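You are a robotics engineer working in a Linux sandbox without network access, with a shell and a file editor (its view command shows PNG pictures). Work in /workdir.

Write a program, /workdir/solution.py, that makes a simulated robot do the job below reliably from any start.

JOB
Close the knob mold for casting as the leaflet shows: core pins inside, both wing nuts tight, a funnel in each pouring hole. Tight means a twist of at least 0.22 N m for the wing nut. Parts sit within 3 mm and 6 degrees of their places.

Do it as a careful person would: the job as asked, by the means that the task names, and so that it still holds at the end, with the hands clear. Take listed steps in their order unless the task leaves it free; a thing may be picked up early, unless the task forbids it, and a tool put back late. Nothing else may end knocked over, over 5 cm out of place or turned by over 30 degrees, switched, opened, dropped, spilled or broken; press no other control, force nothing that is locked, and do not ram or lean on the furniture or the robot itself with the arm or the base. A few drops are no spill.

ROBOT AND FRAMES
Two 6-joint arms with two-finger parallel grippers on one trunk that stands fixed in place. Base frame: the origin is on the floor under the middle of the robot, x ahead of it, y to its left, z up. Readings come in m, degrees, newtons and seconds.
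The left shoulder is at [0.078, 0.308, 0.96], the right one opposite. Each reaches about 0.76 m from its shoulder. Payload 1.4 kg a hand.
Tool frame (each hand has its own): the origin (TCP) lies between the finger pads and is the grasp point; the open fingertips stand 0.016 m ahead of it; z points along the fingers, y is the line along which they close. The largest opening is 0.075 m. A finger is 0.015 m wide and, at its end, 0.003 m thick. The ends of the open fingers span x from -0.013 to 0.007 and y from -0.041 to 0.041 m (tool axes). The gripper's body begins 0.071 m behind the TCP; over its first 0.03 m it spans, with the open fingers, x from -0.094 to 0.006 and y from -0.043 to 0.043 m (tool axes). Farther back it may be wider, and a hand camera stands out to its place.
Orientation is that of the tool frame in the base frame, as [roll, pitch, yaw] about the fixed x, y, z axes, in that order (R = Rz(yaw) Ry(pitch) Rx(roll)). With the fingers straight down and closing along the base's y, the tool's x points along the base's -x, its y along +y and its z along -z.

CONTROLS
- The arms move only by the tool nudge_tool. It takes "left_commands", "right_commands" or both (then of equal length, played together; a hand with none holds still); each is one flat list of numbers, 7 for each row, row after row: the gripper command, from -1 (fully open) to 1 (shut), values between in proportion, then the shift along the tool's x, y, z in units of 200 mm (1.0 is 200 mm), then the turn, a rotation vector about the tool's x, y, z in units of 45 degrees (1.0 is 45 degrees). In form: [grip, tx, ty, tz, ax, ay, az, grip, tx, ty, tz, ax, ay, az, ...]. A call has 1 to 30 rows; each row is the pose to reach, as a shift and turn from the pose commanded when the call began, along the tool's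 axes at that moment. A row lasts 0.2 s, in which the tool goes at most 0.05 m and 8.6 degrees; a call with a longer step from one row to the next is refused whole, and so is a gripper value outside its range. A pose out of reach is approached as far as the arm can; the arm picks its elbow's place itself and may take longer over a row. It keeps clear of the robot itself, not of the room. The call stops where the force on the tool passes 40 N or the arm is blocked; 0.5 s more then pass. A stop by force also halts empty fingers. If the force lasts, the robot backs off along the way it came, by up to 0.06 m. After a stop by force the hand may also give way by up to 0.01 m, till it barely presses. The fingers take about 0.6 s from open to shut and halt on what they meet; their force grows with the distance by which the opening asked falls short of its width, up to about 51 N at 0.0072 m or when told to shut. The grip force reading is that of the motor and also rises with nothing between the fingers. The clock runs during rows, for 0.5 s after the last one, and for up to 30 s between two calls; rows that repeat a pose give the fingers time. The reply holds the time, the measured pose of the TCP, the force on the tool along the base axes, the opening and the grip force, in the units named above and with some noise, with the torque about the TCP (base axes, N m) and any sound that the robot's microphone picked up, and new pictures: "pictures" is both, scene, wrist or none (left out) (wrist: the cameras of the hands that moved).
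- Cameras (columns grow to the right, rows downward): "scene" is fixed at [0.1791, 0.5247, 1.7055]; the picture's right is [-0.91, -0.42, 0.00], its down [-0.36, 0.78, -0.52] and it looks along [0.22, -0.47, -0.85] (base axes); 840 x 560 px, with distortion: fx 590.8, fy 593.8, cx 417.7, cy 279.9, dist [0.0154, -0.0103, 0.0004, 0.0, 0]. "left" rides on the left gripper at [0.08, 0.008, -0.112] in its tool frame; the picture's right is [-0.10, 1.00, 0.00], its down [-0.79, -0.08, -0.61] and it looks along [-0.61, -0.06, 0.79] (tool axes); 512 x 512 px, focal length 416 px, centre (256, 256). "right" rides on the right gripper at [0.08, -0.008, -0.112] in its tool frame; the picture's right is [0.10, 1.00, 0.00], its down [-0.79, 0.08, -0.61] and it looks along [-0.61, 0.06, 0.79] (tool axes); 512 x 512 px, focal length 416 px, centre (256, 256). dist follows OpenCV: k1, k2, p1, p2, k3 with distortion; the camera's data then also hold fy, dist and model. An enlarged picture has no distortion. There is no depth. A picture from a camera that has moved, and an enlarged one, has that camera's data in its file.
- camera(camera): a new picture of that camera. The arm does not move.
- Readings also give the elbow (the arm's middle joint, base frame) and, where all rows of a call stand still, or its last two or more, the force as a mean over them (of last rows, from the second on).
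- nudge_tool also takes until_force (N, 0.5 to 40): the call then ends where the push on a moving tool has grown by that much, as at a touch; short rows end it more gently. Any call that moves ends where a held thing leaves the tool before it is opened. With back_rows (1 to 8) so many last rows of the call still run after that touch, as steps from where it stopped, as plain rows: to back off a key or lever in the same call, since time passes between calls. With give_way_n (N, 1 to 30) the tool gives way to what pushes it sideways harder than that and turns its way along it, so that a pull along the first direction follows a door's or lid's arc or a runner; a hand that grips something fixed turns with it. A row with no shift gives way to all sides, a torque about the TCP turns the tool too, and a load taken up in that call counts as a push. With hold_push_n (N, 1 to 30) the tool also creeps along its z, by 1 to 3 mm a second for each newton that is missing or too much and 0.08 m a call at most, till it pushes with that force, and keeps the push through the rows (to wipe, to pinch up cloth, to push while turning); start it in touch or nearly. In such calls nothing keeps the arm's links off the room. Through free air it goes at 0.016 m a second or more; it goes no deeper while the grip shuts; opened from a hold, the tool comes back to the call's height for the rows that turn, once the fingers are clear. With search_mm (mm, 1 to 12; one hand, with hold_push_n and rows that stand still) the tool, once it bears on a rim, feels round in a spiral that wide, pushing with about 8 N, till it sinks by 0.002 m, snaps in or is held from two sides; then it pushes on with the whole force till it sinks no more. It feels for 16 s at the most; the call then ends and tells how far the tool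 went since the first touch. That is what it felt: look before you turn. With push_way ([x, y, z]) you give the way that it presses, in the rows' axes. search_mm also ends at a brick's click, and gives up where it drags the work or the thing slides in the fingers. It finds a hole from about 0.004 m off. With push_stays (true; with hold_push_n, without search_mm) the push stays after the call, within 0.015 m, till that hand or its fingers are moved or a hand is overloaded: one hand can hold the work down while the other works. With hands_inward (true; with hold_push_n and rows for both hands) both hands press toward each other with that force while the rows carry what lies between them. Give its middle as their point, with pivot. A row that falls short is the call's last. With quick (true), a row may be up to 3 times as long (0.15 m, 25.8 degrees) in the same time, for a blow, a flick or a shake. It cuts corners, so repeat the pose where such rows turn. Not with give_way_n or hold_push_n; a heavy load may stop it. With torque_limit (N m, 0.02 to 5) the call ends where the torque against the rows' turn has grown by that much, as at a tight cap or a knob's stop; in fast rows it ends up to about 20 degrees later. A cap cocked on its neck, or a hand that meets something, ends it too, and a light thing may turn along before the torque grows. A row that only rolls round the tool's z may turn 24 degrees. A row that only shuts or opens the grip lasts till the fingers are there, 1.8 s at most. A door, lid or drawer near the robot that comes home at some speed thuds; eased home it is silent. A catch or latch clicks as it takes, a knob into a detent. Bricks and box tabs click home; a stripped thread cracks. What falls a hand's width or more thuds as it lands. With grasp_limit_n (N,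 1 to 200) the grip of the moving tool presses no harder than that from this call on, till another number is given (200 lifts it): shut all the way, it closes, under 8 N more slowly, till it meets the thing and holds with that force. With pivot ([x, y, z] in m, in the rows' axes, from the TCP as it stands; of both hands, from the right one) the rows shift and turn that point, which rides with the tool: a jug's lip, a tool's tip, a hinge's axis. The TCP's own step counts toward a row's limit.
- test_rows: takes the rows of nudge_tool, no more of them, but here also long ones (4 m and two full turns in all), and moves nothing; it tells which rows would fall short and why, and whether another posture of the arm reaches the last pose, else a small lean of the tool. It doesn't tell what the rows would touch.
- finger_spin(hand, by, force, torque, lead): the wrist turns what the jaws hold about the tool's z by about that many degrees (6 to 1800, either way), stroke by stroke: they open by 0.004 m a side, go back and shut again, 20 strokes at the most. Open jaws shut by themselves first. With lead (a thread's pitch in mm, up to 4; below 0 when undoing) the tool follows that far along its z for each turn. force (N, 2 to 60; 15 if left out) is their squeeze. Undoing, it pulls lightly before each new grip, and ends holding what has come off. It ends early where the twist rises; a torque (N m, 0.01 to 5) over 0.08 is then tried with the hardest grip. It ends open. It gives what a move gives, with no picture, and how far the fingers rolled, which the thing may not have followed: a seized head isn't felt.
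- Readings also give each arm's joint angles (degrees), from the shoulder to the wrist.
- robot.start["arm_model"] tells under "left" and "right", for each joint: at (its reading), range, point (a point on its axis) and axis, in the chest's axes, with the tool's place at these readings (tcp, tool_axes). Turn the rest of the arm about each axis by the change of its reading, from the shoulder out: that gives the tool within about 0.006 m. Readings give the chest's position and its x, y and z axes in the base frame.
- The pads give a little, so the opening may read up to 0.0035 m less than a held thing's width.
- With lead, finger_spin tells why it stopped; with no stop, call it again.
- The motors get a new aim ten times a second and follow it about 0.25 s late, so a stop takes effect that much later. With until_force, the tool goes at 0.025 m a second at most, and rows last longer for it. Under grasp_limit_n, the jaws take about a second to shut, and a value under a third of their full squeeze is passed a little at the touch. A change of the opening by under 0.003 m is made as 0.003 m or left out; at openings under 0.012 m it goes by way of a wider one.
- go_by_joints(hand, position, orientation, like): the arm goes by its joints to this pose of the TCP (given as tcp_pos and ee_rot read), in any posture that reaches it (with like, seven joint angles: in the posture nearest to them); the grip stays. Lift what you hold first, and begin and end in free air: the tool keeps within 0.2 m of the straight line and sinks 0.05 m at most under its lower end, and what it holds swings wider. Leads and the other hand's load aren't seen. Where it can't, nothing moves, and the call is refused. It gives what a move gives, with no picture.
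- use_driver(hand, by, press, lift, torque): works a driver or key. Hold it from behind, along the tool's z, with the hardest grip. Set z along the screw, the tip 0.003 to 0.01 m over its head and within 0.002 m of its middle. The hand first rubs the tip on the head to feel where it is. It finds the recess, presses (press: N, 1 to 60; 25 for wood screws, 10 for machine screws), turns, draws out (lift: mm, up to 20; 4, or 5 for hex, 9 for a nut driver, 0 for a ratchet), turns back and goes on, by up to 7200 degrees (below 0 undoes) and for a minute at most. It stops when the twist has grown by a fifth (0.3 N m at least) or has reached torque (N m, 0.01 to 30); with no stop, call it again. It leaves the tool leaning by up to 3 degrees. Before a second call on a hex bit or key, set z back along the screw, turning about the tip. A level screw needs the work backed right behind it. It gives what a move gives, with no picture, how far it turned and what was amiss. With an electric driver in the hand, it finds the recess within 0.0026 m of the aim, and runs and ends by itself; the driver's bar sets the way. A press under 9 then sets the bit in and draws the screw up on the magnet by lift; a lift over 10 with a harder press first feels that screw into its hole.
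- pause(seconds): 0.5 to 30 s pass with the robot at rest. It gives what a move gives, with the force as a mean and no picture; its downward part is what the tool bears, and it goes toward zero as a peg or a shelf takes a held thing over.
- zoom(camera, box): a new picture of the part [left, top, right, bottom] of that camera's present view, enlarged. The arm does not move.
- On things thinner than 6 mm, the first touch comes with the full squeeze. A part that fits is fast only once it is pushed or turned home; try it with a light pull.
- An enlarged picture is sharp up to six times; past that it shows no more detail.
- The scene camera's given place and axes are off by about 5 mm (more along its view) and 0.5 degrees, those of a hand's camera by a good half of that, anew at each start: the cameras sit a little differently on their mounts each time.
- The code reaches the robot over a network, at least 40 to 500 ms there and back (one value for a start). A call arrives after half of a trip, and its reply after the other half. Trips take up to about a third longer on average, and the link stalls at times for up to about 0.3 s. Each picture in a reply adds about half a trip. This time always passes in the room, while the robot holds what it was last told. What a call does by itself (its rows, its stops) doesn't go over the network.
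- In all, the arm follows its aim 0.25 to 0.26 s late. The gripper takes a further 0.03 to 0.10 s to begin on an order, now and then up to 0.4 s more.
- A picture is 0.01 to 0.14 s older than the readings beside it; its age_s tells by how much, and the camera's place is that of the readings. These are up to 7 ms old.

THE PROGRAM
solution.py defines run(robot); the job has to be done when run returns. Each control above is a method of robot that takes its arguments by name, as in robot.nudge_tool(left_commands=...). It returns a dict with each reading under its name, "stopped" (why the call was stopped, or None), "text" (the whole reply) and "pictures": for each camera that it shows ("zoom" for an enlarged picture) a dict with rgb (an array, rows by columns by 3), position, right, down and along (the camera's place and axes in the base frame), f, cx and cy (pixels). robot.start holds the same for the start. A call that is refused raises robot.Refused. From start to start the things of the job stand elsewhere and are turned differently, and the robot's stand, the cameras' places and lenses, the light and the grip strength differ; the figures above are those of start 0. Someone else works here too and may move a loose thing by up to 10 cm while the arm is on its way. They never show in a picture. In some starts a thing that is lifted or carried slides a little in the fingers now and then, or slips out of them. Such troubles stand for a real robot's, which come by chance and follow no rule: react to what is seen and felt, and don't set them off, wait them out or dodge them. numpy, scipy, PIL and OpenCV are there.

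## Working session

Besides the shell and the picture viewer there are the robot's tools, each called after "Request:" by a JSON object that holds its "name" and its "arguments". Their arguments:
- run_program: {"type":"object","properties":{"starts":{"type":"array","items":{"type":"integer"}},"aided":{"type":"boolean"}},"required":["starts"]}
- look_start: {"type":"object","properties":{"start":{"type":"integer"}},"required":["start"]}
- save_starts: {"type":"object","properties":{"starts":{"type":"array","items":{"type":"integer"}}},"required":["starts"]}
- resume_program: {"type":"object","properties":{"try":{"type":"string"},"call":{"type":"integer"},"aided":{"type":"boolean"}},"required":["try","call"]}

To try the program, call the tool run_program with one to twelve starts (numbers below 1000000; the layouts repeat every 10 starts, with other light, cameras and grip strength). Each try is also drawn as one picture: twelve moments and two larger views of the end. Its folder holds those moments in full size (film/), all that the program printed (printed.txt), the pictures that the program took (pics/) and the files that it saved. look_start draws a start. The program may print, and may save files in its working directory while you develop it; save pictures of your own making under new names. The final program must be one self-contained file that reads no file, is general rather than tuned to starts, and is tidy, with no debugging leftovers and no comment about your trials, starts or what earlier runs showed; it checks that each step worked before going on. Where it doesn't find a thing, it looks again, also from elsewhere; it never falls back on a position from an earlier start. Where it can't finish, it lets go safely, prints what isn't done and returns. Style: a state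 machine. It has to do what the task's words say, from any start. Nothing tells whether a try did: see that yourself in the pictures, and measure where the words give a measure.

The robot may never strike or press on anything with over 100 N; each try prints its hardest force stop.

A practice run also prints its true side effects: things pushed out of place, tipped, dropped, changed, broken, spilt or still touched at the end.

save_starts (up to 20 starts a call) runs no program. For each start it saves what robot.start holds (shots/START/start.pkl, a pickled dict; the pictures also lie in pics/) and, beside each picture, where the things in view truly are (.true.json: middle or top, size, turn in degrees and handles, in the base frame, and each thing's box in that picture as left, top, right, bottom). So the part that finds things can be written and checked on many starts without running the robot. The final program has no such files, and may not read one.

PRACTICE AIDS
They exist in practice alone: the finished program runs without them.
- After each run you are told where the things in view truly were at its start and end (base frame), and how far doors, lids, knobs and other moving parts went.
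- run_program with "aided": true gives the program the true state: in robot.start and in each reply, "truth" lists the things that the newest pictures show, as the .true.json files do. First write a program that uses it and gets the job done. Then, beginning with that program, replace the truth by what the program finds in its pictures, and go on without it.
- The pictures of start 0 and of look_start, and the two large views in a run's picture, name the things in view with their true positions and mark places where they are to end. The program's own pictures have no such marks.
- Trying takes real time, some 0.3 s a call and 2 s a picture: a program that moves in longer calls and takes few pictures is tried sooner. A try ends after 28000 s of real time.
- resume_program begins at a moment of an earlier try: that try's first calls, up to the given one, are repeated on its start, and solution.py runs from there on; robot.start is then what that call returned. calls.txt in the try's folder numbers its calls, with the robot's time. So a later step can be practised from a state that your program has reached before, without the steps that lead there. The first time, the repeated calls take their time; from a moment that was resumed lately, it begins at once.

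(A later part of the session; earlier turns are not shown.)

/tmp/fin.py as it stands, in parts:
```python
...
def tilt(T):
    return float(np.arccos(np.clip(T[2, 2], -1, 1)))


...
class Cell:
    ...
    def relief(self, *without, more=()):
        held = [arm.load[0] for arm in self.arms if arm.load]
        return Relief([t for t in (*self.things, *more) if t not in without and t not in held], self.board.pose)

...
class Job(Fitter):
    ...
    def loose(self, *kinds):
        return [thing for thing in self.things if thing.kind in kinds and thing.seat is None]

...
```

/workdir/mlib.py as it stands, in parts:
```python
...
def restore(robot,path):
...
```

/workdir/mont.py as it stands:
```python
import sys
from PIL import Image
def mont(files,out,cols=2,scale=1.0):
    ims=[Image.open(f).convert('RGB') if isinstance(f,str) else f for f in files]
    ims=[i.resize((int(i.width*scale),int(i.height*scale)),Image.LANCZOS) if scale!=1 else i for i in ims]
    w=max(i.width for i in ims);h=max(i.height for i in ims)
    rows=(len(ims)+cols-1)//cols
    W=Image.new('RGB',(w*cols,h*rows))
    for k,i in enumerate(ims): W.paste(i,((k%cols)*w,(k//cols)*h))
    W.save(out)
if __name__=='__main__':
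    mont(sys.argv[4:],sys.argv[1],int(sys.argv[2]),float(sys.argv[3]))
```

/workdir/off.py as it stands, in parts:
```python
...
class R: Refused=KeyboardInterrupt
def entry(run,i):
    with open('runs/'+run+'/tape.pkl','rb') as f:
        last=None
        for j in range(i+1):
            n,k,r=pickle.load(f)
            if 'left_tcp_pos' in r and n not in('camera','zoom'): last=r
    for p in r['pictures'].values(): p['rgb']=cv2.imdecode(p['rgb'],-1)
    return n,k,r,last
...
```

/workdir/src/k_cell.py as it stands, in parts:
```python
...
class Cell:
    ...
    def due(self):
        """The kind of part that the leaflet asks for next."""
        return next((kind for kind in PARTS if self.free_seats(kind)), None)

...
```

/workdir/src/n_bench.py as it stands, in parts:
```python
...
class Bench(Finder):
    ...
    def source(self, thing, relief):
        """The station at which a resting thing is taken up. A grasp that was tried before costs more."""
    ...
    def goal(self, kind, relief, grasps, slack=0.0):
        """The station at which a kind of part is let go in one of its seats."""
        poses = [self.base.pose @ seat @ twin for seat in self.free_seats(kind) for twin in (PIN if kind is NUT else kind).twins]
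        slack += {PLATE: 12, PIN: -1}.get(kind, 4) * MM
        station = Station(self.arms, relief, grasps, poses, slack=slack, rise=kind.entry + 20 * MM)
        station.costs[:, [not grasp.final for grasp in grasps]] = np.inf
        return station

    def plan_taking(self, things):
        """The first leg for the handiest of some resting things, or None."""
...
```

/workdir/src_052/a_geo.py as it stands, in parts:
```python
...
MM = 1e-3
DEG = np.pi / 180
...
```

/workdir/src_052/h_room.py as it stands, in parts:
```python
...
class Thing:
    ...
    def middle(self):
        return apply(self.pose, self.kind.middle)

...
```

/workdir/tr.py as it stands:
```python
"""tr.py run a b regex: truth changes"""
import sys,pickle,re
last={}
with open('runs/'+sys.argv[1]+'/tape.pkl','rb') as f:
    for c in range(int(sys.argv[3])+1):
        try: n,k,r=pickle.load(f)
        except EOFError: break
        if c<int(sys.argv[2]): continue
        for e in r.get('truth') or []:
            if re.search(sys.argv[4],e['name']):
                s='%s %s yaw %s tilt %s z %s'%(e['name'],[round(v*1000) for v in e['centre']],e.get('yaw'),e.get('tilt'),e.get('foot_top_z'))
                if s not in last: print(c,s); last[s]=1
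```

```bash
cd /workdir; cat src/e_kinds.py src/l_find.py
```

```text
# ---------------------------------------------------------------- how each kind of part is held and how it rests

class Grasp:
    """The tool's pose in a part's frame, the part's width there, and how far to open for it.

    Only a final grasp may take the part to its seat. In a rough one the part turns as it likes; that needs a
    given direction of the part to point up."""

    def __init__(self, pose, width, opening, cost=0.0, final=True, up=None):
        self.pose, self.width, self.opening, self.cost, self.final = pose, width, opening, cost, final
        self.rough, self.up = up is not None, up

    def holds(self, opening):
        return (4 * MM if self.rough else self.width - 4.5 * MM) < opening < self.opening - 3 * MM


class Kind:
    """A kind of part: its shape, the turns that leave it unchanged, its grasps and its ways of resting."""

    def __init__(self, name, shape, twins):
        self.name, self.shape = name, shape
        self.twins = np.array([turn(EZ, 2 * np.pi * i / twins) for i in range(twins)])
        self.round = twins > 2
        self.corners = shape.corners()
        self.middle = (self.corners.min(0) + self.corners.max(0)) / 2
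        self.small = np.ptp(self.corners, axis=0).max() < 0.06
        self.grasps, self.rests, self.seats, self.entry = [], [], [], 0.0
        self.proof, self.hues, self.saturations, self.postures = 0.75, (0, 360), (0, 1), [(0, 0)]

    def _offer(self, grasp, spare=2.0):
        points = apply(grasp.pose, gripper_points(grasp.opening))
        if min(hull.distance(points).min() for hull in self.shape.hulls) > spare * MM:
            self.grasps.append(grasp)

    def pinched(self, closing, height, width, depths, pitches, final=56):
        """Add grasps that close along an axis at a height, with the fingertips so deep past that point.

        Those pitched by more than final degrees only serve to move the part elsewhere."""
        down = frame(np.column_stack([np.cross(closing, -EZ), closing, -EZ]), (0, 0, height * MM))
        for depth, pitch, (spare, cost) in product(depths, pitches, ((14, 0), (7, 3))):
            pose = down @ turn(EY, -pitch * DEG) @ shift(z=(depth - 14.5) * MM)
            self._offer(Grasp(pose, width * MM, (width + spare) * MM, cost + 0.25 * (max(depths) - depth),
                              abs(pitch) <= final))
        return self

    def clasped(self, width, floors, offsets, overlap, slanted=(27, 35, 42, 49)):
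        """Add grasps across a block, with the lowest fingertip at a floor and both so far below its top.

        Slanted, rolled and skewed ones reach farther, but the block may turn in them."""
        square = product([0], range(-30, 21, 10), (0, -6, 6, -12, 12))
        skewed = product((0, -8, 8, -16, 16), slanted, (0, -6, 6, -12, 12))
        for (yaw, pitch, roll), (rank, floor), x in product([*square, *skewed], enumerate(floors), offsets):
            opening = min(width + (13 + 0.5 * abs(yaw) if roll else 20), 75)
            open_tips, shut_tips = (np.array([[(u, side * half, 15) for u in (-6, 6)] for side in (-1, 1)]) * MM
                                    for half in (opening / 2 + 3, width / 2))
            pose = turn(EZ, yaw * DEG) @ turn(EX, roll * DEG) @ tool_turn(0, pitch) @ shift(z=-7 * MM)
            pose = shift(x * MM, 0, (floor - 0.42 * abs(roll)) * MM - apply(pose, open_tips)[..., 2].min()) @ pose
            if yaw * roll >= 0 and apply(pose, shut_tips)[..., 2].min(1).max() < self.corners[:, 2].max() - overlap * MM:
                cost = 1.5 * rank + (abs(roll) + 0.7 * abs(yaw)) / 4 + 3 * abs(x) / max(offsets)
                self._offer(Grasp(pose, width * MM, opening * MM, cost, abs(yaw) < 10 and pitch < 40), 3.5)
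        return self

    def scooped(self, slant, height, yaws=range(0, 360, 15), tips=2.5, core=None):
        """Add rough grasps for the part lying at a slant, aimed at a height on its axis, with the fingertips so far
        over the floor. At yaw 0 they close across that axis. They span the whole part, or only a core of some width."""
        rest = self.flattest(self.grounded(slant))
        aim = apply(rest, (0, 0, height * MM)) * (1, 1, 0)
        for yaw, pitch in product(yaws, (-20, 0, 20, 30, 35, 40, 45)):
            width = core * MM if core else 2 * np.abs((apply(rest, self.corners) - aim) @ tool_turn(yaw + 90)[:3, 1]).max()
            pose = shift(*aim) @ shift(z=(tips + abs(pitch) / 15) * MM) @ tool_turn(yaw + 90, pitch) @ shift(z=-14.5 * MM)
            self._offer(Grasp(inv(rest) @ pose, width, 0.008 * np.ceil(width / 0.008 + 1), 5, False, rest[2, :3]), 1.5)
        return self

    def flattest(self, T):
        """The pose of a lying part that is free to roll, rolled so that the axis it is pinched along is level."""
        if not self.small or not 25 * DEG < tilt(T) < 155 * DEG:
            return T
        side, axis = unit(np.cross(EZ, T[:3, 2])), T[:3, 2]
        pinched = frame(np.column_stack([np.cross(side, axis), side, axis]), T[:3, 3])
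        return pinched if self.round else pinched @ turn(EZ, np.pi / 2)

    def equals(self, T):
        """All the poses that a part at T could be taken to have."""
        flat = self.flattest(T)
        if self.round:
            return flat @ (self.twins if flat is T else self.twins[::12])
        roll = abs(T[2, 0] - flat[2, 0])
        return np.vstack([P @ self.twins for P in [flat] * int(roll < np.sin(30 * DEG)) + [T] * int(roll > np.sin(6 * DEG))])

    def grounded(self, slant, roll=0.0):
        """The pose of the part, slanted about the x axis, with its lowest point on the origin's level."""
        T = turn(EX, slant * DEG) @ turn(EZ, roll)
        middle = apply(T, self.middle)
        return shift(-middle[0], -middle[1], -apply(T, self.corners)[:, 2].min()) @ T

    def rests_at(self, angle, put=None):
        """Add a way of resting, and the slants at which the part may be let go to end that way."""
        self.rests.append((self.grounded(angle), [(self.grounded(a), abs(a - angle) * DEG) for a in put or (angle,)]))
        return self

    def looks(self, hues, saturations):
        self.hues, self.saturations = hues, saturations

    def lies(self, postures, proof):
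        """Note the slants and rolls at which the part may be found, and how much of its lines must be seen to believe in it."""
        self.postures, self.proof = postures, proof

    def tinted(self, rgb):
        """Which pixels have the part's colour."""
        hue, saturation, value = cv2.split(cv2.cvtColor(rgb / np.float32(255), cv2.COLOR_RGB2HSV))
        return ((hue - self.hues[0]) % 360 <= self.hues[1] - self.hues[0]) & (value > 0.12) \
            & (saturation >= self.saturations[0]) & (saturation <= self.saturations[1])

    def lying(self, spot):
        """Poses, finely enough spaced for a search, in which the part may lie on a spot."""
        poses = []
        for slant, roll in self.postures:
            span = 360 if slant % 180 else 1 if self.round else 180
            poses += [shift(*spot) @ turn(EZ, yaw * DEG) @ self.grounded(slant, roll * DEG)
                      for yaw in range(0, span, 12 if self.small else 4)]
        return poses

    def tumbled(self, spot):
        """Poses of all sorts, for a small part that leans on something at a spot."""
        poses = []
        for slant in np.linspace(0, 180, 10):
            rolls = 1 if self.round else max(1, round(8 * np.sin(slant * DEG)))
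            for roll, yaw in product(np.arange(rolls) * np.pi / rolls, np.arange(18) * np.pi / 9):
                poses.append(shift(*spot) @ turn(EZ, yaw) @ self.grounded(slant, roll))
        return poses

    def goes_to(self, offsets, height, entry):
        """Note the part's places on the base, and how far above them it meets what guides it."""
        self.seats, self.entry = [shift(x * MM, 0, height * MM) for x in offsets], entry * MM
        return self


PINK = Kind('pink mold half', pink_shape(), 2).clasped(56, [7, 11], (0, -22, 22, -43, 43, -48, 48), 7).rests_at(0)
TEAL = Kind('teal mold half', teal_shape(), 2).clasped(56, [6, 12], (0, -22, 22, -43, 43, -48, 48), 8).rests_at(0)
PLATE = Kind('clamp plate', plate_shape(), 2).clasped(50, [-4, 1], (0, -25, 25, -50, 50), 6.3, (27, 35)).rests_at(0)
PIN = Kind('core pin', pin_shape(), 24).pinched(EY, 23.5, 12, [2, 0.5], range(-120, 121, 5)).scooped(90, 15).rests_at(90)
FUNNEL = Kind('funnel', funnel_shape(), 24).pinched(EY, 39, 34, [10], range(-120, 121, 5)).scooped(70, 22.5).rests_at(70)
NUT = Kind('wing nut', nut_shape(), 2).pinched(EY, 6, 17, [4, 1], range(-30, 41, 5))
NUT.pinched(EY, 6, 17, [4], (*range(-130, -30, 10), *range(50, 131, 10)), final=-1)
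NUT.pinched(EX, 17.5, 45, [5, 2], (*range(0, 90, 5), *range(90, 270, 10), *range(270, 360, 5)), final=-1)
NUT.pinched(EX, 14, 45, [3, 1], (*range(70, 131, 5), *range(-130, -69, 5)), final=-1)
NUT.scooped(90, 16, (-15, 15, 165, 195)).scooped(117, 16, (-15, 15, 165, 195))
NUT.scooped(90, 5.4, (90, 270), 10.5, 11).scooped(90, 5.4, (90, 270), 6, 11).scooped(117, 5.4, (90, 270), 8, 17)
NUT.rests_at(117, (90, 117)).rests_at(0, (0, 15, -15, 30, -30))
PINK.goes_to([0], POCKET_FLOOR, 4.2)
PIN.goes_to([-CAVITY_X, CAVITY_X], 22.8, 10.4)
TEAL.goes_to([0], 38.7, 5.4)
PLATE.goes_to([0], 66.7, STUD_TOP - 66.7)
NUT.goes_to([-STUD_X, STUD_X], 84.0, STUD_TOP - 84.0)
FUNNEL.goes_to([-CAVITY_X, CAVITY_X], 59.8, 17.0)
PINK.looks((-65, 8), (0.08, 0.55))
TEAL.looks((150, 195), (0.28, 1))
PLATE.looks((-15, 32), (0.18, 0.7))
PIN.lies([(0, 0), (90, 0), (180, 0)], 0.79)
NUT.lies([(0, 0), (90, -18), (90, 18), (117, 0)], 0.66)
FUNNEL.lies([(0, 0), (70, 0), (180, 0)], 0.66)
PARTS = [PINK, PIN, TEAL, PLATE, NUT, FUNNEL]      # in the leaflet's order
BASE = Kind('clamp base', base_shape(), 2)
BOARD = Kind('board', board_shape(), 1)
LEAFLET = Kind('leaflet', leaflet_shape(), 1)


# ---------------------------------------------------------------- finding the parts

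def peaks(merit, least, apart, most):
    """The pixels of the highest peaks of a map."""
    merit, found = merit.copy(), []
    while len(found) < most and merit.max() > least:
        v, u = np.unravel_index(merit.argmax(), merit.shape)
        found.append(np.array([u, v], float))
        cv2.circle(merit, (int(u), int(v)), int(apart), 0, -1)
    return found


def recognise(view, kind, poses, radius, own=None):
    """The best fit of a resting part that has about one of the poses."""
    fits = []
    for _, T in search_pose(view, kind.shape, poses, radius, own, keep=3, longest=0.045 * kind.small):
        slant = 2 if not kind.small else 0.7 if kind.round and abs(T[2, 2]) > 0.97 else 8
        fits.append(fit_pose([view], kind.shape, T, spread((20, 20, 2 if kind.small else 4), (slant, slant, 10)), 4 * MM, own))
    fit = soundest(view, kind, fits)
    for _ in range(2):
        if 0.3 < fit.support < 0.85:
            ray = unit(apply(fit.pose, kind.middle) - view.pose[:3, 3])
            starts = [shift(*(ray * deeper)) @ fit.pose for deeper in (-7 * MM, 0, 7 * MM)]
            other = soundest(view, kind, [fit_pose([view], kind.shape, T, spread(4, 8), 1.5 * MM, own) for T in starts])
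            if other.support < fit.support + 0.08:
                break
            fit = soundest(view, kind, [fit, other])
    return fit


def soundest(view, kind, fits):
    """The best of some fits, where those count less that have most of the part out of sight."""
    return max(fits, key=lambda fit: fit.support * min(share_seen(view, kind, fit), 0.5), default=best_of([]))


def share_seen(view, kind, fit):
    return fit.count and fit.count / len(kind.shape.contour(apply(inv(fit.pose), view.pose[:3, 3]))[0])


def colour_share(view, kind, T, colour):
    """How much of a part's body shows the colour of a kind."""
    points = apply(T, np.vstack([hull.centre + share * (hull.corners - hull.centre) for hull in kind.shape.hulls
                                 for share in (0.2, 0.4, 0.6)]))
    return colour.tinted(view.sample(view.project(points)[None])).mean()


def likely(view, kind, T):
    """Whether the colours agree: the halves have one outline, and a cavity has the circles of a pin."""
    note('   colour', kind.name, colour_share(view, kind, T, PINK if kind.small else kind))
    return colour_share(view, kind, T, PINK) < 0.6 if kind.small else colour_share(view, kind, T, kind) > 0.3


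class Finder(Cell):
    """Searches the board and the table round it."""

    AREA = (0.215, 0.39)

    def survey(self):
        """Look over the board: where it lies, where the leaflet stands and where the large parts are."""
        views, relief = [], self.relief()
        relief.floor(0.84)
        for x, y in ((-1, -3), (1, -3), (1, -1), (-1, -1), (-1, 1), (1, 1), (1, 3), (-1, 3)):
            arm = self.overlook(apply(self.board.pose, (0.09 * x, 0.09 * y, 0)), relief)
            if arm:
                views.append(self.screen(arm.picture()))
        fit = fit_pose(views, BOARD.shape, self.board.pose, spread((10, 10, 1), (0.2, 0.2, 2)), 12 * MM)
        if fit.support > 0.4:
            self.place_board(fit.pose)
        self.find_leaflet(views)
        self.find_blocks(views)

    def find_leaflet(self, views):
        """The leaflet's lower edge is the line at which the table's colour gives way to pale paper."""
        table = self.board.pose @ shift(z=TABLE_Z - MAT_Z)
        grid = np.stack(np.mgrid[0.12:0.32:0.002, -0.4:0.4:0.005, :1], -1)[:, :, 0]
        points, steps = apply(table, grid), []
        for view in views:
            colour = cv2.cvtColor(view.sample(view.project(points)), cv2.COLOR_RGB2HSV)[..., 1]
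            seen = view.shows(points.reshape(-1, 3)).reshape(colour.shape) & (grid[..., 0] > 0.168)
            steps.append(np.where(seen & np.roll(seen, 4, 0), np.roll(colour, 4, 0) - colour, 0))
        step = np.sum(steps, 0) / np.maximum(np.count_nonzero(steps, 0), 1)
        x, y, yaw = np.mgrid[0.176:0.27:0.002, -0.15:0.151:0.01, -12:12.1:1].reshape(3, -1, 1)
        along = np.linspace(-0.21, 0.21, 43)
        merit = ndimage.map_coordinates(step, [(x + 0.004 - along * np.sin(yaw * DEG) - 0.12) / 0.002,
                                               (y + along * np.cos(yaw * DEG) + 0.4) / 0.005], order=1).mean(1)
        best = merit.argmax()
        note('leaflet', merit[best], x[best, 0], y[best, 0], yaw[best, 0])
        if merit[best] > 0.05:
            self.leaflet.pose = table @ shift(x[best, 0], y[best, 0]) @ turn(EZ, yaw[best, 0] * DEG)

    def unexplained(self, view, on_things=False):
        """The pixels that show the table's working area, or what lies on it, and nothing that is known."""
        pixels = np.stack(np.meshgrid(*(np.arange(2, n, 4) for n in view.size)), -1).reshape(-1, 2)
        points = view.on_level(pixels, MAT_Z + 2 * MM)
        kept = view.screens
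        view.screens = [screen for screen in kept if not on_things or not isinstance(screen[0], Thing)] \
            + [(t, t.shape, t.pose, 0.0) for t in (self.leaflet, self.board)[:1 if on_things else 2]]
        free = (np.abs(apply(inv(self.board.pose), points)[:, :2]) < self.AREA).all(1) & view.shows(points, border=0)
        view.screens = kept
        free = cv2.erode(np.uint8(free.reshape(view.size[::-1] // 4)), np.ones((5, 5), np.uint8))
        return cv2.resize(free, tuple(view.size), interpolation=cv2.INTER_NEAREST)

    def resting(self, kind, spot):
        """The poses that a part may have near a spot, its own seats among them."""
        seats = [self.base.pose @ seat for seat in self.free_seats(kind)] if kind is self.due() else []
        return kind.lying(spot) + [T @ twin for T in seats if norm((T[:3, 3] - spot)[:2]) < 0.025
                                   for twin in (PIN.twins[:12] if kind is NUT else [np.eye(4)])]

    def find_blocks(self, views, on_things=False):
        """Find the missing large parts by their colours and outlines."""
        relief = self.relief()
        for kind in (kind for kind in self.missing() if not kind.small):
            leads = []
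            for view in views:
                scale = view.scale(view.on_level(view.centre, MAT_Z))
                tinted = np.float32(kind.tinted(view.smooth) * self.unexplained(self.screen(view), on_things))
                merit = cv2.GaussianBlur(tinted, (0, 0), 0.02 * scale)
                leads += [(merit[int(v), int(u)], view, (u, v)) for u, v in peaks(merit, 0.3, 0.06 * scale, 3)]
            best = 0, None
            for _, view, pixel in sorted(leads, key=lambda lead: -lead[0]):
                fit = recognise(view, kind, self.resting(kind, relief.under(view, pixel)), 0.07 if kind is PLATE else 0.04)
                seen = share_seen(view, kind, fit)
                note('block', kind.name, fit.support, seen)
                merit, bottom = fit.support ** 3 * seen, apply(fit.pose, kind.corners)[:, 2].min()
                if fit.support > kind.proof and seen > 0.45 and bottom > TABLE_Z - 12 * MM and merit > best[0] \
                        and likely(view, kind, fit.pose):
                    best = merit, fit.pose
                if best[0] > 0.62:
                    break
            if best[0]:
                self.things.append(Thing(kind, best[1]))

    def hints(self, view, on_things=False):
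        """Pixels round which unexplained edges run in many directions, as they do at a small part."""
        size = 0.02 * view.scale(view.on_level(view.centre, MAT_Z))
        maps = np.maximum(view.edge_maps(1) - 0.2, 0) * self.unexplained(view, on_things)
        busy = np.sort([cv2.GaussianBlur(m, (0, 0), size / 3) for m in maps], axis=0)[:5].mean(0) * size
        return [(busy[int(v), int(u)], (u, v)) for u, v in peaks(busy, 0.15, 1.25 * size, 6)]

    def settle(self, view, thing, fit):
        """A fit's pose. One picture tells the distance of a small lying part poorly, so that is moved along the line
        of sight till it rests on something."""
        kind, rested = thing.kind, fit
        if not kind.small or abs(fit.pose[2, 2]) > 0.9 or self.on_mold(apply(fit.pose, kind.middle)):
            return fit.pose
        relief, prior = self.relief(thing), spread((5, 5, 0.1 if kind is NUT else 2), 8)
        for _ in range(2):
            ray = unit(apply(rested.pose, kind.middle) - view.pose[:3, 3])
            depth = relief.fall(apply(rested.pose, kind.corners), ray, 24 * MM)
            if depth is not None:
                rested = fit_pose([view], kind.shape, shift(*(ray * depth)) @ rested.pose, prior, 1.5 * MM, thing)
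        note('   settle', fit.support, rested.support, gap(rested.pose, fit.pose))
        sunk = rested.pose[2, 3] > fit.pose[2, 3]
        return rested.pose if rested.support > fit.support - (0.35 if sunk else 0.15) else fit.pose

    def identify(self, view, spot, thorough):
        """The missing small part that a picture shows near a spot, or None. If thorough, also one that leans on something."""
        finds = []
        for leaning in (False, True)[:1 + thorough]:
            for kind in (kind for kind in self.missing() if kind.small):
                fit = recognise(view, kind, kind.tumbled(spot) if leaning else self.resting(kind, spot), 0.028)
                found, seen = Thing(kind, fit.pose), share_seen(view, kind, fit)
                note('   try', kind.name, fit.support, seen, tilt(fit.pose) / DEG, when=fit.support > 0.6)
                apart = all(norm(found.middle() - thing.middle()) > 0.018 for thing in self.things if thing.kind.small)
                if seen > 0.5 and fit.support > kind.proof + 0.25 * (1 - seen) and apart and likely(view, kind, fit.pose):
                    found.pose = self.settle(view, found, fit)
                    finds.append((fit.support + 0.15 * (kind is not PIN), found))
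            if any(merit > 0.94 for merit, _ in finds):
                break
        return max(finds, key=lambda find: find[0], default=(0, None))[1]

    def examine(self, arm, spot, thorough):
        """See in an enlarged picture whether a missing small part lies at a spot."""
        view = self.screen(arm.picture(spot + 0.04 * np.array(list(product((-1, 1), (-1, 1), (0, 1))))))
        found = self.identify(view, spot, thorough)
        note('examine', (spot / MM).round().tolist(), thorough, found and found.kind.name)
        trace('examine', view, [(found.shape, found.pose)] if found else [])
        if found:
            self.things.append(found)
        return found is not None

    def search(self, around=None, views=36):
        """Look for the missing parts, nearest a place first, and again from other sides."""
        spots = apply(self.board.pose, list(product(*(np.arange(0.015 - half, half, 0.02) for half in self.AREA), [0.01])))
        spots = spots[spots[:, 0] > STAND_X + 0.03]
        near = np.exp(-0.5 * (np.linalg.norm(spots[:, None] - spots, axis=-1) / 0.06) ** 2)
        weight = np.ones(len(spots)) if around is None else np.exp(-np.linalg.norm((spots - around)[:, :2], axis=1) / 0.08)
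        looks, eyes = np.zeros(len(spots)), []
        for _ in range(views):
            if not self.missing():
                break
            relief = self.relief()
            aim = (near @ (weight * 0.05 ** looks)).argmax()
            target, again = spots[aim], looks[aim]
            looks += 0.3 * near[aim]
            arm = self.overlook(target, relief, avoid=[eye for at, eye in eyes if norm(at - target) < 0.08])
            if arm is None:
                continue
            view = self.screen(arm.picture())
            trace('search', view, [])
            eyes.append((target, view.pose[:3, 3]))
            for on_things in (False, True)[:1 + (around is not None and norm((target - around)[:2]) < 0.1)]:
                self.find_blocks([view], on_things)
                for merit, pixel in self.hints(self.screen(view), on_things):
                    spot = relief.under(view, pixel)
                    at = np.linalg.norm((spots - spot)[:, :2], axis=1).argmin()
                    fresh = looks[at] < again + 1.1 and merit > 0.75 * 0.4 ** int(looks[at])
                    if fresh and any(kind.small for kind in self.missing()) \
                            and self.unexplained(self.screen(view), on_things)[int(pixel[1]), int(pixel[0])]:
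                        if not self.examine(arm, spot, bool(merit > 1.0)) and merit > 1.3 and looks[at] < 1:
                            weight[at] *= 400
            looks += view.shows(spots, border=25)

    def spot(self, arm, thing, radius):
        """Look at a resting thing from where the hand is, and note where it lies."""
        view = self.screen(arm.picture(thing.corners(radius)))
        kind, middle = thing.kind, thing.middle()
        turns = [0] if kind.round and tilt(thing.pose) < 15 * DEG else (0, -5, 5, -10, 10)
        starts = [shift(*middle) @ turn(EZ, angle * DEG) @ shift(*-middle) @ thing.pose for angle in turns]
        fit = recognise(view, kind, starts, radius, thing)
        floor = (*middle[:2], apply(thing.pose, kind.corners)[:, 2].min())
        for poses, enough in ((kind.lying, 0.8), (kind.tumbled, 0.7 * kind.small)):
            if fit.support < enough:
                fit = soundest(view, kind, [fit, recognise(view, kind, poses(floor), radius, thing)])
        note('spot', kind.name, fit.support, fit.count, gap(fit.pose, thing.pose))
        trace('spot', view, [(kind.shape, fit.pose)])
        if fit.support > 0.5:
            thing.pose = self.settle(view, thing, fit)
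        return fit.support > 0.5
```

```bash
cd /workdir; ls runs/053_start130 | grep state | tr '\n' ' '; cat > sm_.py <<'E'
from off import *
import time
run='053_start130'
for state in (1254,1361):
    try:
        n,k,r,last=entry(run,state)
        rb=R(); rb.start=dict(last)
        job=restore(rb,'runs/%s/state_c%d.pkl'%(run,state))
    except FileNotFoundError: continue
    for t in job.things: print(t.kind.name,(t.middle()/MM).round(),round(tilt(t.pose)/DEG,1), t.seat is not None)
    kind=job.due(); thing=job.loose(kind)[0]
    now=job.relief(thing)
    src=job.source(thing,now); goal=job.goal(kind,now,kind.grasps)
    print('src',np.isfinite(src.costs).sum(1),src.costs.min(1)); print('goal',np.isfinite(goal.costs).sum(1),goal.costs.min(1))
    t=time.time(); print(job.plan_taking([thing]),time.time()-t)
E
python3 sm_.py; cat src/h_room.py
```

```text
state_c113.pkl state_c1163.pkl state_c1167.pkl state_c1170.pkl state_c1254.pkl state_c1262.pkl state_c1281.pkl state_c1289.pkl state_c1292.pkl state_c1299.pkl state_c1302.pkl state_c1309.pkl state_c1312.pkl state_c1320.pkl state_c1323.pkl state_c1330.pkl state_c1343.pkl state_c1350.pkl state_c1362.pkl state_c1369.pkl state_c1372.pkl state_c1379.pkl state_c1382.pkl state_c1389.pkl state_c1401.pkl state_c1408.pkl state_c1411.pkl state_c1422.pkl state_c1427.pkl state_c1435.pkl state_c1438.pkl state_c1446.pkl state_c1449.pkl state_c1456.pkl state_c1459.pkl state_c146.pkl state_c1466.pkl state_c1470.pkl state_c1479.pkl state_c1483.pkl state_c1490.pkl state_c1493.pkl state_c1500.pkl state_c1503.pkl state_c1511.pkl state_c1514.pkl state_c1521.pkl state_c1524.pkl state_c1531.pkl state_c1543.pkl state_c1550.pkl state_c1553.pkl state_c1560.pkl state_c1563.pkl state_c1573.pkl state_c1587.pkl state_c1594.pkl state_c1597.pkl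 state_c1606.pkl state_c1609.pkl state_c1616.pkl state_c1621.pkl state_c1629.pkl state_c1641.pkl state_c1650.pkl state_c1653.pkl state_c1661.pkl state_c1665.pkl state_c1672.pkl state_c1687.pkl state_c1695.pkl state_c1698.pkl state_c1706.pkl state_c1709.pkl state_c1720.pkl state_c1725.pkl state_c1733.pkl state_c1736.pkl state_c174.pkl state_c1747.pkl state_c1752.pkl state_c1759.pkl state_c1771.pkl state_c1778.pkl state_c1781.pkl state_c1788.pkl state_c1791.pkl state_c1798.pkl state_c1815.pkl state_c1822.pkl state_c1825.pkl state_c1832.pkl state_c1835.pkl state_c1846.pkl state_c1851.pkl state_c1858.pkl state_c1861.pkl state_c1871.pkl state_c1874.pkl state_c1881.pkl state_c1884.pkl state_c1891.pkl state_c1895.pkl state_c1903.pkl state_c1906.pkl state_c1913.pkl state_c1917.pkl state_c1926.pkl state_c1929.pkl state_c1937.pkl state_c1940.pkl state_c1948.pkl state_c283.pkl state_c403.pkl state_c411.pkl state_c413.pkl state_c447.pkl state_c464.pkl state_c505.pkl state_c534.pkl state_c549.pkl state_c584.pkl state_c608.pkl state_c626.pkl state_c650.pkl state_c655.pkl state_c658.pkl state_c872.pkl state_c882.pkl state_c908.pkl state_c918.pkl state_start.pkl clamp base [506.  55. 797.] 1.1 False
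board [517.  51. 755.] 0.0 False
leaflet [858. -39. 872.] 0.0 False
pink mold half [507.  55. 781.] 1.1 True
teal mold half [506.  55. 804.] 1.1 True
wing nut [505. -28. 839.] 1.1 True
wing nut [507. 137. 842.] 1.1 True
core pin [507.  79. 789.] 1.1 True
funnel [506.  31. 833.] 1.1 True
core pin [506.  31. 789.] 1.1 True
clamp plate [507.  55. 823.] 1.1 True
funnel [ 473. -164.  772.] 179.6 False
src [0 0] [inf inf]
goal [39 12] [0.17 1.37]
None 0.2854647636413574


# ---------------------------------------------------------------- what stands on the table

class Thing:
    def __init__(self, kind, pose):
        self.kind, self.pose, self.shape = kind, pose, kind.shape
        self.seat = None        # its pose on the base, once it is put in

    def middle(self):
        return apply(self.pose, self.kind.middle)

    def corners(self, margin=0.0):
        """The corners of a box around the thing."""
        low, high = self.kind.corners.min(0) - margin, self.kind.corners.max(0) + margin
        return apply(self.pose, list(product(*zip(low, high))))


class Relief:
    """How high things stand over each spot of the table."""

    CELL, ORIGIN, SIZE = 2 * MM, np.array([-0.1, -0.9]), (560, 920)

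    def __init__(self, things, board):
        self.board = board
        self.height = np.full(self.SIZE, TABLE_Z, np.float32)
        self.spots = np.stack(np.mgrid[:self.SIZE[0], :self.SIZE[1]], -1) * self.CELL + self.ORIGIN
        ahead, across = np.moveaxis((self.spots - board[:2, 3]) @ board[:2, :2], -1, 0)
        across = np.abs(across)
        self.height[across > np.where(ahead > -0.02, 0.365, 0.42)] = TABLE_Z + 0.08      # whatever stands beside the board
        self.height[across > 0.64] = 2.0                    # the table may end at a wall
        self.height[self.spots[..., 0] < STAND_X] = STAND_Z + 5 * MM
        for thing in things:
            for hull in thing.kind.shape.hulls:
                self._raise(hull, thing.pose)
        self.grown = [cv2.dilate(self.height, cv2.getStructuringElement(cv2.MORPH_ELLIPSE, (size, size)))
                      for size in (3, 7, 15)]

    def floor(self, height):
        """Take every spot to be filled up to a height."""
        self.grown = [np.maximum(grown, np.float32(height)) for grown in self.grown]

    def _cells(self, points):
        return tuple(np.clip((points[..., k] - float(self.ORIGIN[k])) / self.CELL + 0.5, 0, self.SIZE[k] - 1)
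                     .astype(np.int32) for k in range(2))

    def _raise(self, hull, T):
        i, j = self._cells(apply(T, hull.corners))
        window = np.s_[i.min():i.max() + 1, j.min():j.max() + 1]
        normals = hull.planes[:, :3] @ T[:3, :3].T
        up = np.where(np.abs(normals[:, 2]) < 1e-6, 1e-6, normals[:, 2])
        bound = (normals @ T[:3, 3] - hull.planes[:, 3] + 0.3 * MM - self.spots[window] @ normals[:, :2].T) / up
        top, bottom = bound[..., up > 0].min(-1), bound[..., up < 0].max(-1)
        self.height[window] = np.where(top >= bottom, np.maximum(self.height[window], top), self.height[window])

    def top(self, points):
        return self.height[self._cells(np.asarray(points))]

    def at(self, points, level=0):
        return self.grown[level][self._cells(np.asarray(points))]

    def under(self, view, pixel):
        """The spot that lies just under what a pixel shows."""
        points = view.on_level(pixel, np.arange(0.85, TABLE_Z, -2 * MM)[:, None])
        floor = self.top(points)
        first = np.argmax(points[:, 2] < floor + 10 * MM)
        return np.r_[points[first, :2], floor[first]]

    def lift(self, thing):
        """How far a thing has to be raised to rest on the relief, as far as an error of measurement can explain."""
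        points = apply(thing.pose, np.vstack([thing.kind.corners, thing.kind.shape.edges[:, :3]]))
        gaps = points[:, 2] - self.top(points)
        gaps = gaps[gaps > -7 * MM]
        return float(np.clip(-gaps.min(), -6 * MM, 7 * MM)) if len(gaps) else 0.0

    def fall(self, points, way, most):
        """How far points can move along a downward way, or have to go back, to rest on the relief; None if over most."""
        steps = np.arange(-most, most, 0.5 * MM)
        places = points + steps[:, None, None] * way
        sunk = (places[..., 2] < cv2.erode(self.height, np.ones((3, 3), np.uint8))[self._cells(places)]).any(1)
        return steps[sunk.argmax()] if sunk.any() and not sunk[0] else None

    def gaps(self, poses, points, margins=0.0):
        """For each pose, the least height of its points over the relief, grown by 2, 6 and 14 mm."""
        gaps = np.zeros((len(poses), 3))
        points = np.c_[points, np.ones(len(points))].astype(np.float32)
        for first in range(0, len(poses), 200):
            world = points @ np.asarray(poses[first:first + 200], np.float32)[:, :3].transpose(0, 2, 1)
            i, j = self._cells(world)
            cells, bottom = i * self.SIZE[1] + j, world[..., 2] - np.float32(margins)
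            for level, grown in enumerate(self.grown):
                gaps[first:first + 200, level] = (bottom - grown.take(cells)).min(1)
        return gaps

    def crowding(self, poses, opening):
        """A cost for each pose of the hand, infinite where it would touch something."""
        points = gripper_points(opening)
        far = np.linalg.norm(points - (0, 0, 0.015), axis=1) - opening / 2
        margins = 0.04 * np.maximum(far, 0)
        gaps = np.zeros((len(poses), 3))
        for some in (np.s_[::23], np.s_[::1]):
            free = gaps[:, 0] >= 0
            gaps[free] = self.gaps(poses[free], points[some], margins[some])
        return np.where(gaps[:, 0] < 0, np.inf, 3.0 * (gaps[:, 1] < 0) + 0.7 * (gaps[:, 2] < 0))
```

```bash
cd /workdir; ls runs/053_start130/t1166* runs/053_start130/t1170* runs/053_start130/t1256* runs/053_start130/t1281* runs/053_start130/t1284*; python3 mont.py v/a.png 3 0.7 runs/053_start130/t1166* runs/053_start130/t1170*examine* runs/053_start130/t1256* runs/053_start130/t1281* runs/053_start130/t1284*; python3 tr.py 053_start130 1000 1300 'funnel' | head -30
```

```text
runs/053_start130/t1166_221_spot.jpg
runs/053_start130/t1170_223_examine.jpg
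runs/053_start130/t1256_249_spot.jpg
runs/053_start130/t1281_261_examine.jpg
runs/053_start130/t1284_262_spot.jpg
1000 small funnel [487, -177, 773] yaw -2.0 tilt 180 z [0.751, 0.796]
1000 small funnel [368, -277, 762] yaw 20.0 tilt 0 z [0.74, 0.785]
1176 small funnel [368, -278, 763] yaw 20.0 tilt 0 z [0.74, 0.785]
1177 small funnel [369, -278, 814] yaw 20.0 tilt 0 z [0.791, 0.836]
1179 small funnel [529, 8, 892] yaw 48.0 tilt 1 z [0.869, 0.915]
1180 small funnel [526, 8, 873] yaw 48.0 tilt 2 z [0.85, 0.896]
1183 small funnel [522, 16, 854] yaw 48.0 tilt 1 z [0.831, 0.877]
1184 small funnel [521, 16, 854] yaw 48.0 tilt 1 z [0.831, 0.877]
1186 small funnel [523, 16, 852] yaw 49.0 tilt 1 z [0.829, 0.874]
1188 small funnel [523, 16, 851] yaw 49.0 tilt 1 z [0.829, 0.874]
1189 small funnel [523, 17, 851] yaw 49.0 tilt 1 z [0.829, 0.874]
1192 small funnel [528, 21, 850] yaw 48.0 tilt 2 z [0.827, 0.873]
1195 small funnel [528, 22, 850] yaw 48.0 tilt 3 z [0.827, 0.874]
1201 small funnel [521, 15, 852] yaw 48.0 tilt 0 z [0.829, 0.874]
1203 small funnel [520, 15, 852] yaw 48.0 tilt 0 z [0.829, 0.874]
1204 small funnel [527, 19, 850] yaw 48.0 tilt 1 z [0.827, 0.873]
1206 small funnel [527, 19, 850] yaw 48.0 tilt 2 z [0.827, 0.873]
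1207 small funnel [527, 19, 850] yaw 48.0 tilt 2 z [0.827, 0.874]
1212 small funnel [527, 20, 850] yaw 48.0 tilt 2 z [0.827, 0.874]
1213 small funnel [521, 14, 853] yaw 48.0 tilt 1 z [0.83, 0.875]
1216 small funnel [528, 19, 850] yaw 48.0 tilt 3 z [0.827, 0.874]
1217 small funnel [528, 19, 850] yaw 48.0 tilt 3 z [0.827, 0.873]
1225 small funnel [520, 13, 852] yaw 48.0 tilt 1 z [0.829, 0.875]
1228 small funnel [526, 18, 850] yaw 48.0 tilt 2 z [0.827, 0.873]
1230 small funnel [526, 19, 850] yaw 48.0 tilt 2 z [0.827, 0.873]
1231 small funnel [527, 19, 850] yaw 48.0 tilt 3 z [0.827, 0.874]
1237 small funnel [526, 19, 865] yaw 48.0 tilt 2 z [0.842, 0.888]
1238 small funnel [519, 14, 890] yaw 48.0 tilt 1 z [0.867, 0.913]
1239 small funnel [519, 13, 879] yaw 48.0 tilt 0 z [0.856, 0.901]
1242 small funnel [520, 14, 855] yaw 48.0 tilt 1 z [0.832, 0.878]
```

```bash
cd /workdir; python3 tr.py 053_start130 0 1000 'funnel' | head -30; awk -F'[][ ]' '$2>=400 && $2<=450' runs/053_start130/log.txt | cut -c1-200 | head -50
```

```text
0 small funnel [414, -204, 773] yaw 139.0 tilt 0 z [0.751, 0.796]
0 small funnel [368, -277, 762] yaw 20.0 tilt 0 z [0.74, 0.785]
552 small funnel [487, -178, 773] yaw -2.0 tilt 180 z [0.751, 0.796]
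716 small funnel [487, -177, 773] yaw -2.0 tilt 180 z [0.751, 0.796]
[401 658s] level 1 1 [-0.4 -0.3 -0.1 0.1 -0.3 0.2]
[401 658s] PLACED teal mold half 1 1 210 [0.3 -0.5 -0. 0. -0. 0.2]
[403 662s] mold 0.909 333 [1.8 3. 0.8 -0.1 -0.1 0.4]
[403 662s] level 0.983 0.981 [-0.3 -0.3 -0.3 0.2 -0.5 0.2]
[403 662s] PLACED teal mold half 2 0.983 472 [0.3 -0.6 -0.1 0. 0. 0.2]
[403 662s] colour teal mold half 0.958
[403 662s] >> CHOOSE
[403 662s] >> PUSH
[405 685s] push clamp plate right [625.0, -139.0, 762.0] [-29. -0.9 0. 0. 0. 0. ] 32
[406 685s] spot clamp plate 1 169 [-0.3 4.1 1.7 -0.1 -0.4 0.2]
[411 692s] >> CHOOSE
[411 692s] >> SEARCH
[413 695s] block clamp plate 0.974 0.778
[413 695s] colour clamp plate 0.917
[413 695s] found [(' nut', 385, 70, 759, 92), (' nut', 552, 192, 759, 92), ('nnel', 392, -190, 775, 34), ('nnel', 361, -270, 764, 0), ('late', 610, -135, 765, 1)]
[413 695s] >> CHOOSE
[413 695s] plan clamp plate right 4.65 True w 0.05 lean put 29.3 part tilt 0.0508
[413 695s] >> TAKE
[415 700s] spot clamp plate 0.978 180 [0.6 -1.2 -1.7 0.1 -0.5 -0.3]
[415 700s] approach [0.5 -1.2 -1.7 0.1 -0.5 -0.3] lean 29.2
[420 706s] straddle True [0.6 2.6 0.8 0. -0.4 0.2] [0.6, -0.4, 3.3]
[421 707s] closed 0.0498 50.9 [0.5 2.4 0.5 0. -0.3 0. ]
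[423 709s] load 0.975 201 6.57 [-2.7 -0.4 1.8 0. -0.1 -0. ]
[423 709s] >> INSERT
[429 720s] mold 0 0 [0. 0. 0. 0. 0. 0.]
[429 720s] mold 0 5 [5.8 2.7 0. 0. -0. 4. ]
[429 720s] hover [1.1 -1.2 26.5 -0. -0.2 -0.2]
[431 722s] mold 0 0 [0. 0. 0. 0. 0. 0.]
[431 722s] mold 0 0 [-0.51 -0.05 -0.75 -0.01 0. -1.61]
[431 722s] hover [-0.7 0.9 24.8 0.1 0.2 0.3]
[433 725s] unrest [-0.1 -1.5 -1.7 -0.2 0.2 -0.1]
[435 727s] mold 0 0 [0. 0. 0. 0. 0. 0.]
[435 727s] mold 0 0 [-0.51 -0.05 -0.75 -0.01 0. -1.61]
[435 727s] hover [-0.7 -0.6 21. -0.2 0.1 -0.1]
[436 730s] down [0.8 1.2 13.7 0.1 -0.3 0.2] [3.6, 2.2, 1.0]
[437 731s] seat [0.4 1.1 7.5 0.1 -0.1 0.2] [-3.2, -3.0, 2.5]
[442 738s] mold 0.663 333 [1.5 -0.8 1.3 -0.1 -0.8 -0.2]
[442 738s] level 0.772 0.905 [0.9 -0.4 2. -0.9 -1.4 -0.1]
[442 738s] PLACED clamp plate 1 0.905 209 [-0.4 -0.9 1.9 -1.4 0.9 -0.1]
[447 754s] mold 0.76 268 [-0.8 -1.5 -2.4 -0.2 -0.1 -0.1]
[447 754s] level 0.891 0.95 [1.7 0.4 0.1 0.1 -3.6 -0. ]
[447 754s] PLACED clamp plate 2 0.891 415 [0.4 -1.6 -0. -0. 0. 0. ]
[447 754s] colour clamp plate 0.958
[447 754s] >> CHOOSE
[447 754s] plan wing nut left 9.15 False w 0.045 lean put 30 part tilt 30
[447 754s] >> TAKE
[449 770s] spot wing nut 0.807 266 [-0.3 -0.2 -2.4 0.4 -22.6 -0.5]
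[449 770s] settle 0.807 0.715 [0.5 3.6 2.9 -0.7 -3.1 2.8]
[449 770s] approach [-0.1 3.5 0.5 0.1 0. 1.8] lean 31.5
```

View /workdir/v/a.png

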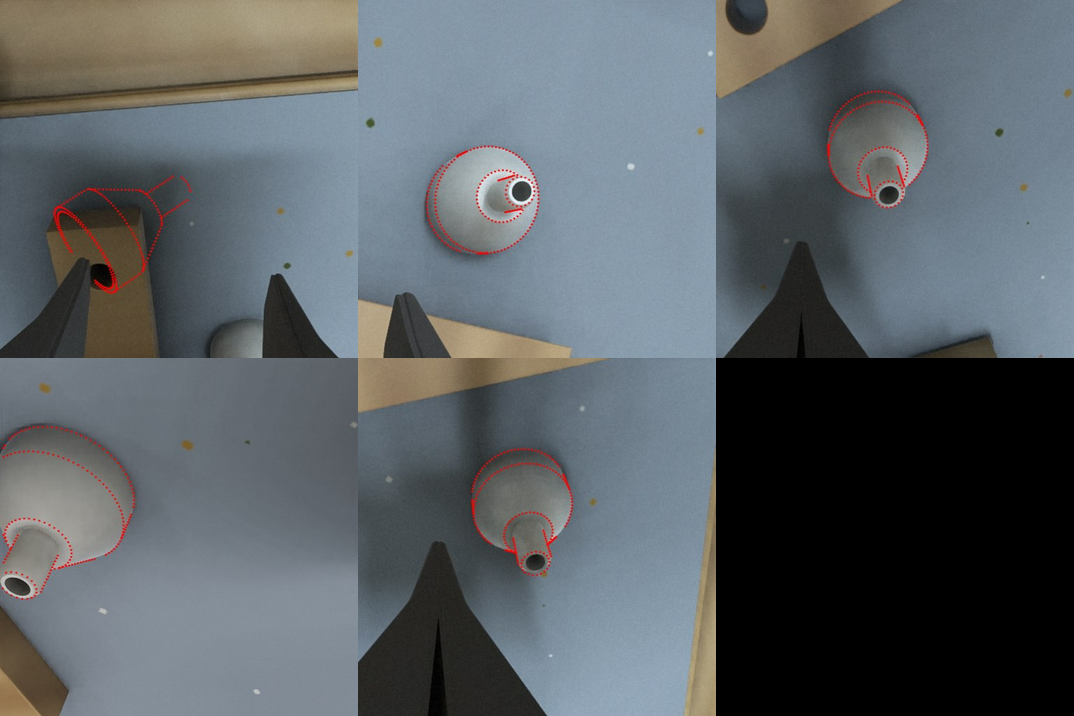

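```bash
cd /workdir; python3 tr.py 053_start120 600 1750 'base' | awk 'NR%1==0' | cut -c1-70 | head -90
```

```text
600 clamp base [534, 72, 795] yaw -86.0 tilt 0 z [0.751, 0.839]
626 clamp base [535, 72, 795] yaw -86.0 tilt 0 z [0.751, 0.839]
820 clamp base [535, 72, 795] yaw -89.0 tilt 0 z [0.751, 0.839]
829 clamp base [529, 71, 795] yaw -99.0 tilt 0 z [0.751, 0.839]
857 clamp base [519, 71, 795] yaw -112.0 tilt 0 z [0.751, 0.839]
892 clamp base [518, 71, 795] yaw -112.0 tilt 0 z [0.751, 0.839]
917 clamp base [516, 73, 795] yaw -114.0 tilt 0 z [0.751, 0.839]
928 clamp base [513, 77, 795] yaw -117.0 tilt 0 z [0.751, 0.839]
941 clamp base [515, 77, 795] yaw -118.0 tilt 0 z [0.751, 0.839]
981 clamp base [514, 77, 795] yaw -119.0 tilt 0 z [0.751, 0.839]
1001 clamp base [508, 82, 795] yaw -129.0 tilt 0 z [0.751, 0.839]
1014 clamp base [509, 82, 795] yaw -129.0 tilt 0 z [0.751, 0.839]
1029 clamp base [508, 83, 795] yaw -128.0 tilt 0 z [0.751, 0.839]
1043 clamp base [507, 83, 795] yaw -129.0 tilt 0 z [0.751, 0.839]
1083 clamp base [507, 84, 795] yaw -129.0 tilt 0 z [0.751, 0.839]
1254 clamp base [507, 85, 795] yaw -129.0 tilt 0 z [0.751, 0.839]
1301 clamp base [506, 85, 795] yaw -129.0 tilt 0 z [0.751, 0.839]
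1435 clamp base [506, 86, 795] yaw -129.0 tilt 0 z [0.751, 0.839]
1525 clamp base [507, 86, 795] yaw -129.0 tilt 0 z [0.751, 0.839]
1526 clamp base [508, 88, 795] yaw -130.0 tilt 0 z [0.751, 0.839]
1527 clamp base [508, 89, 795] yaw -130.0 tilt 0 z [0.751, 0.839]
1581 clamp base [509, 89, 795] yaw -130.0 tilt 0 z [0.751, 0.839]
1593 clamp base [509, 90, 795] yaw -130.0 tilt 0 z [0.751, 0.839]
```

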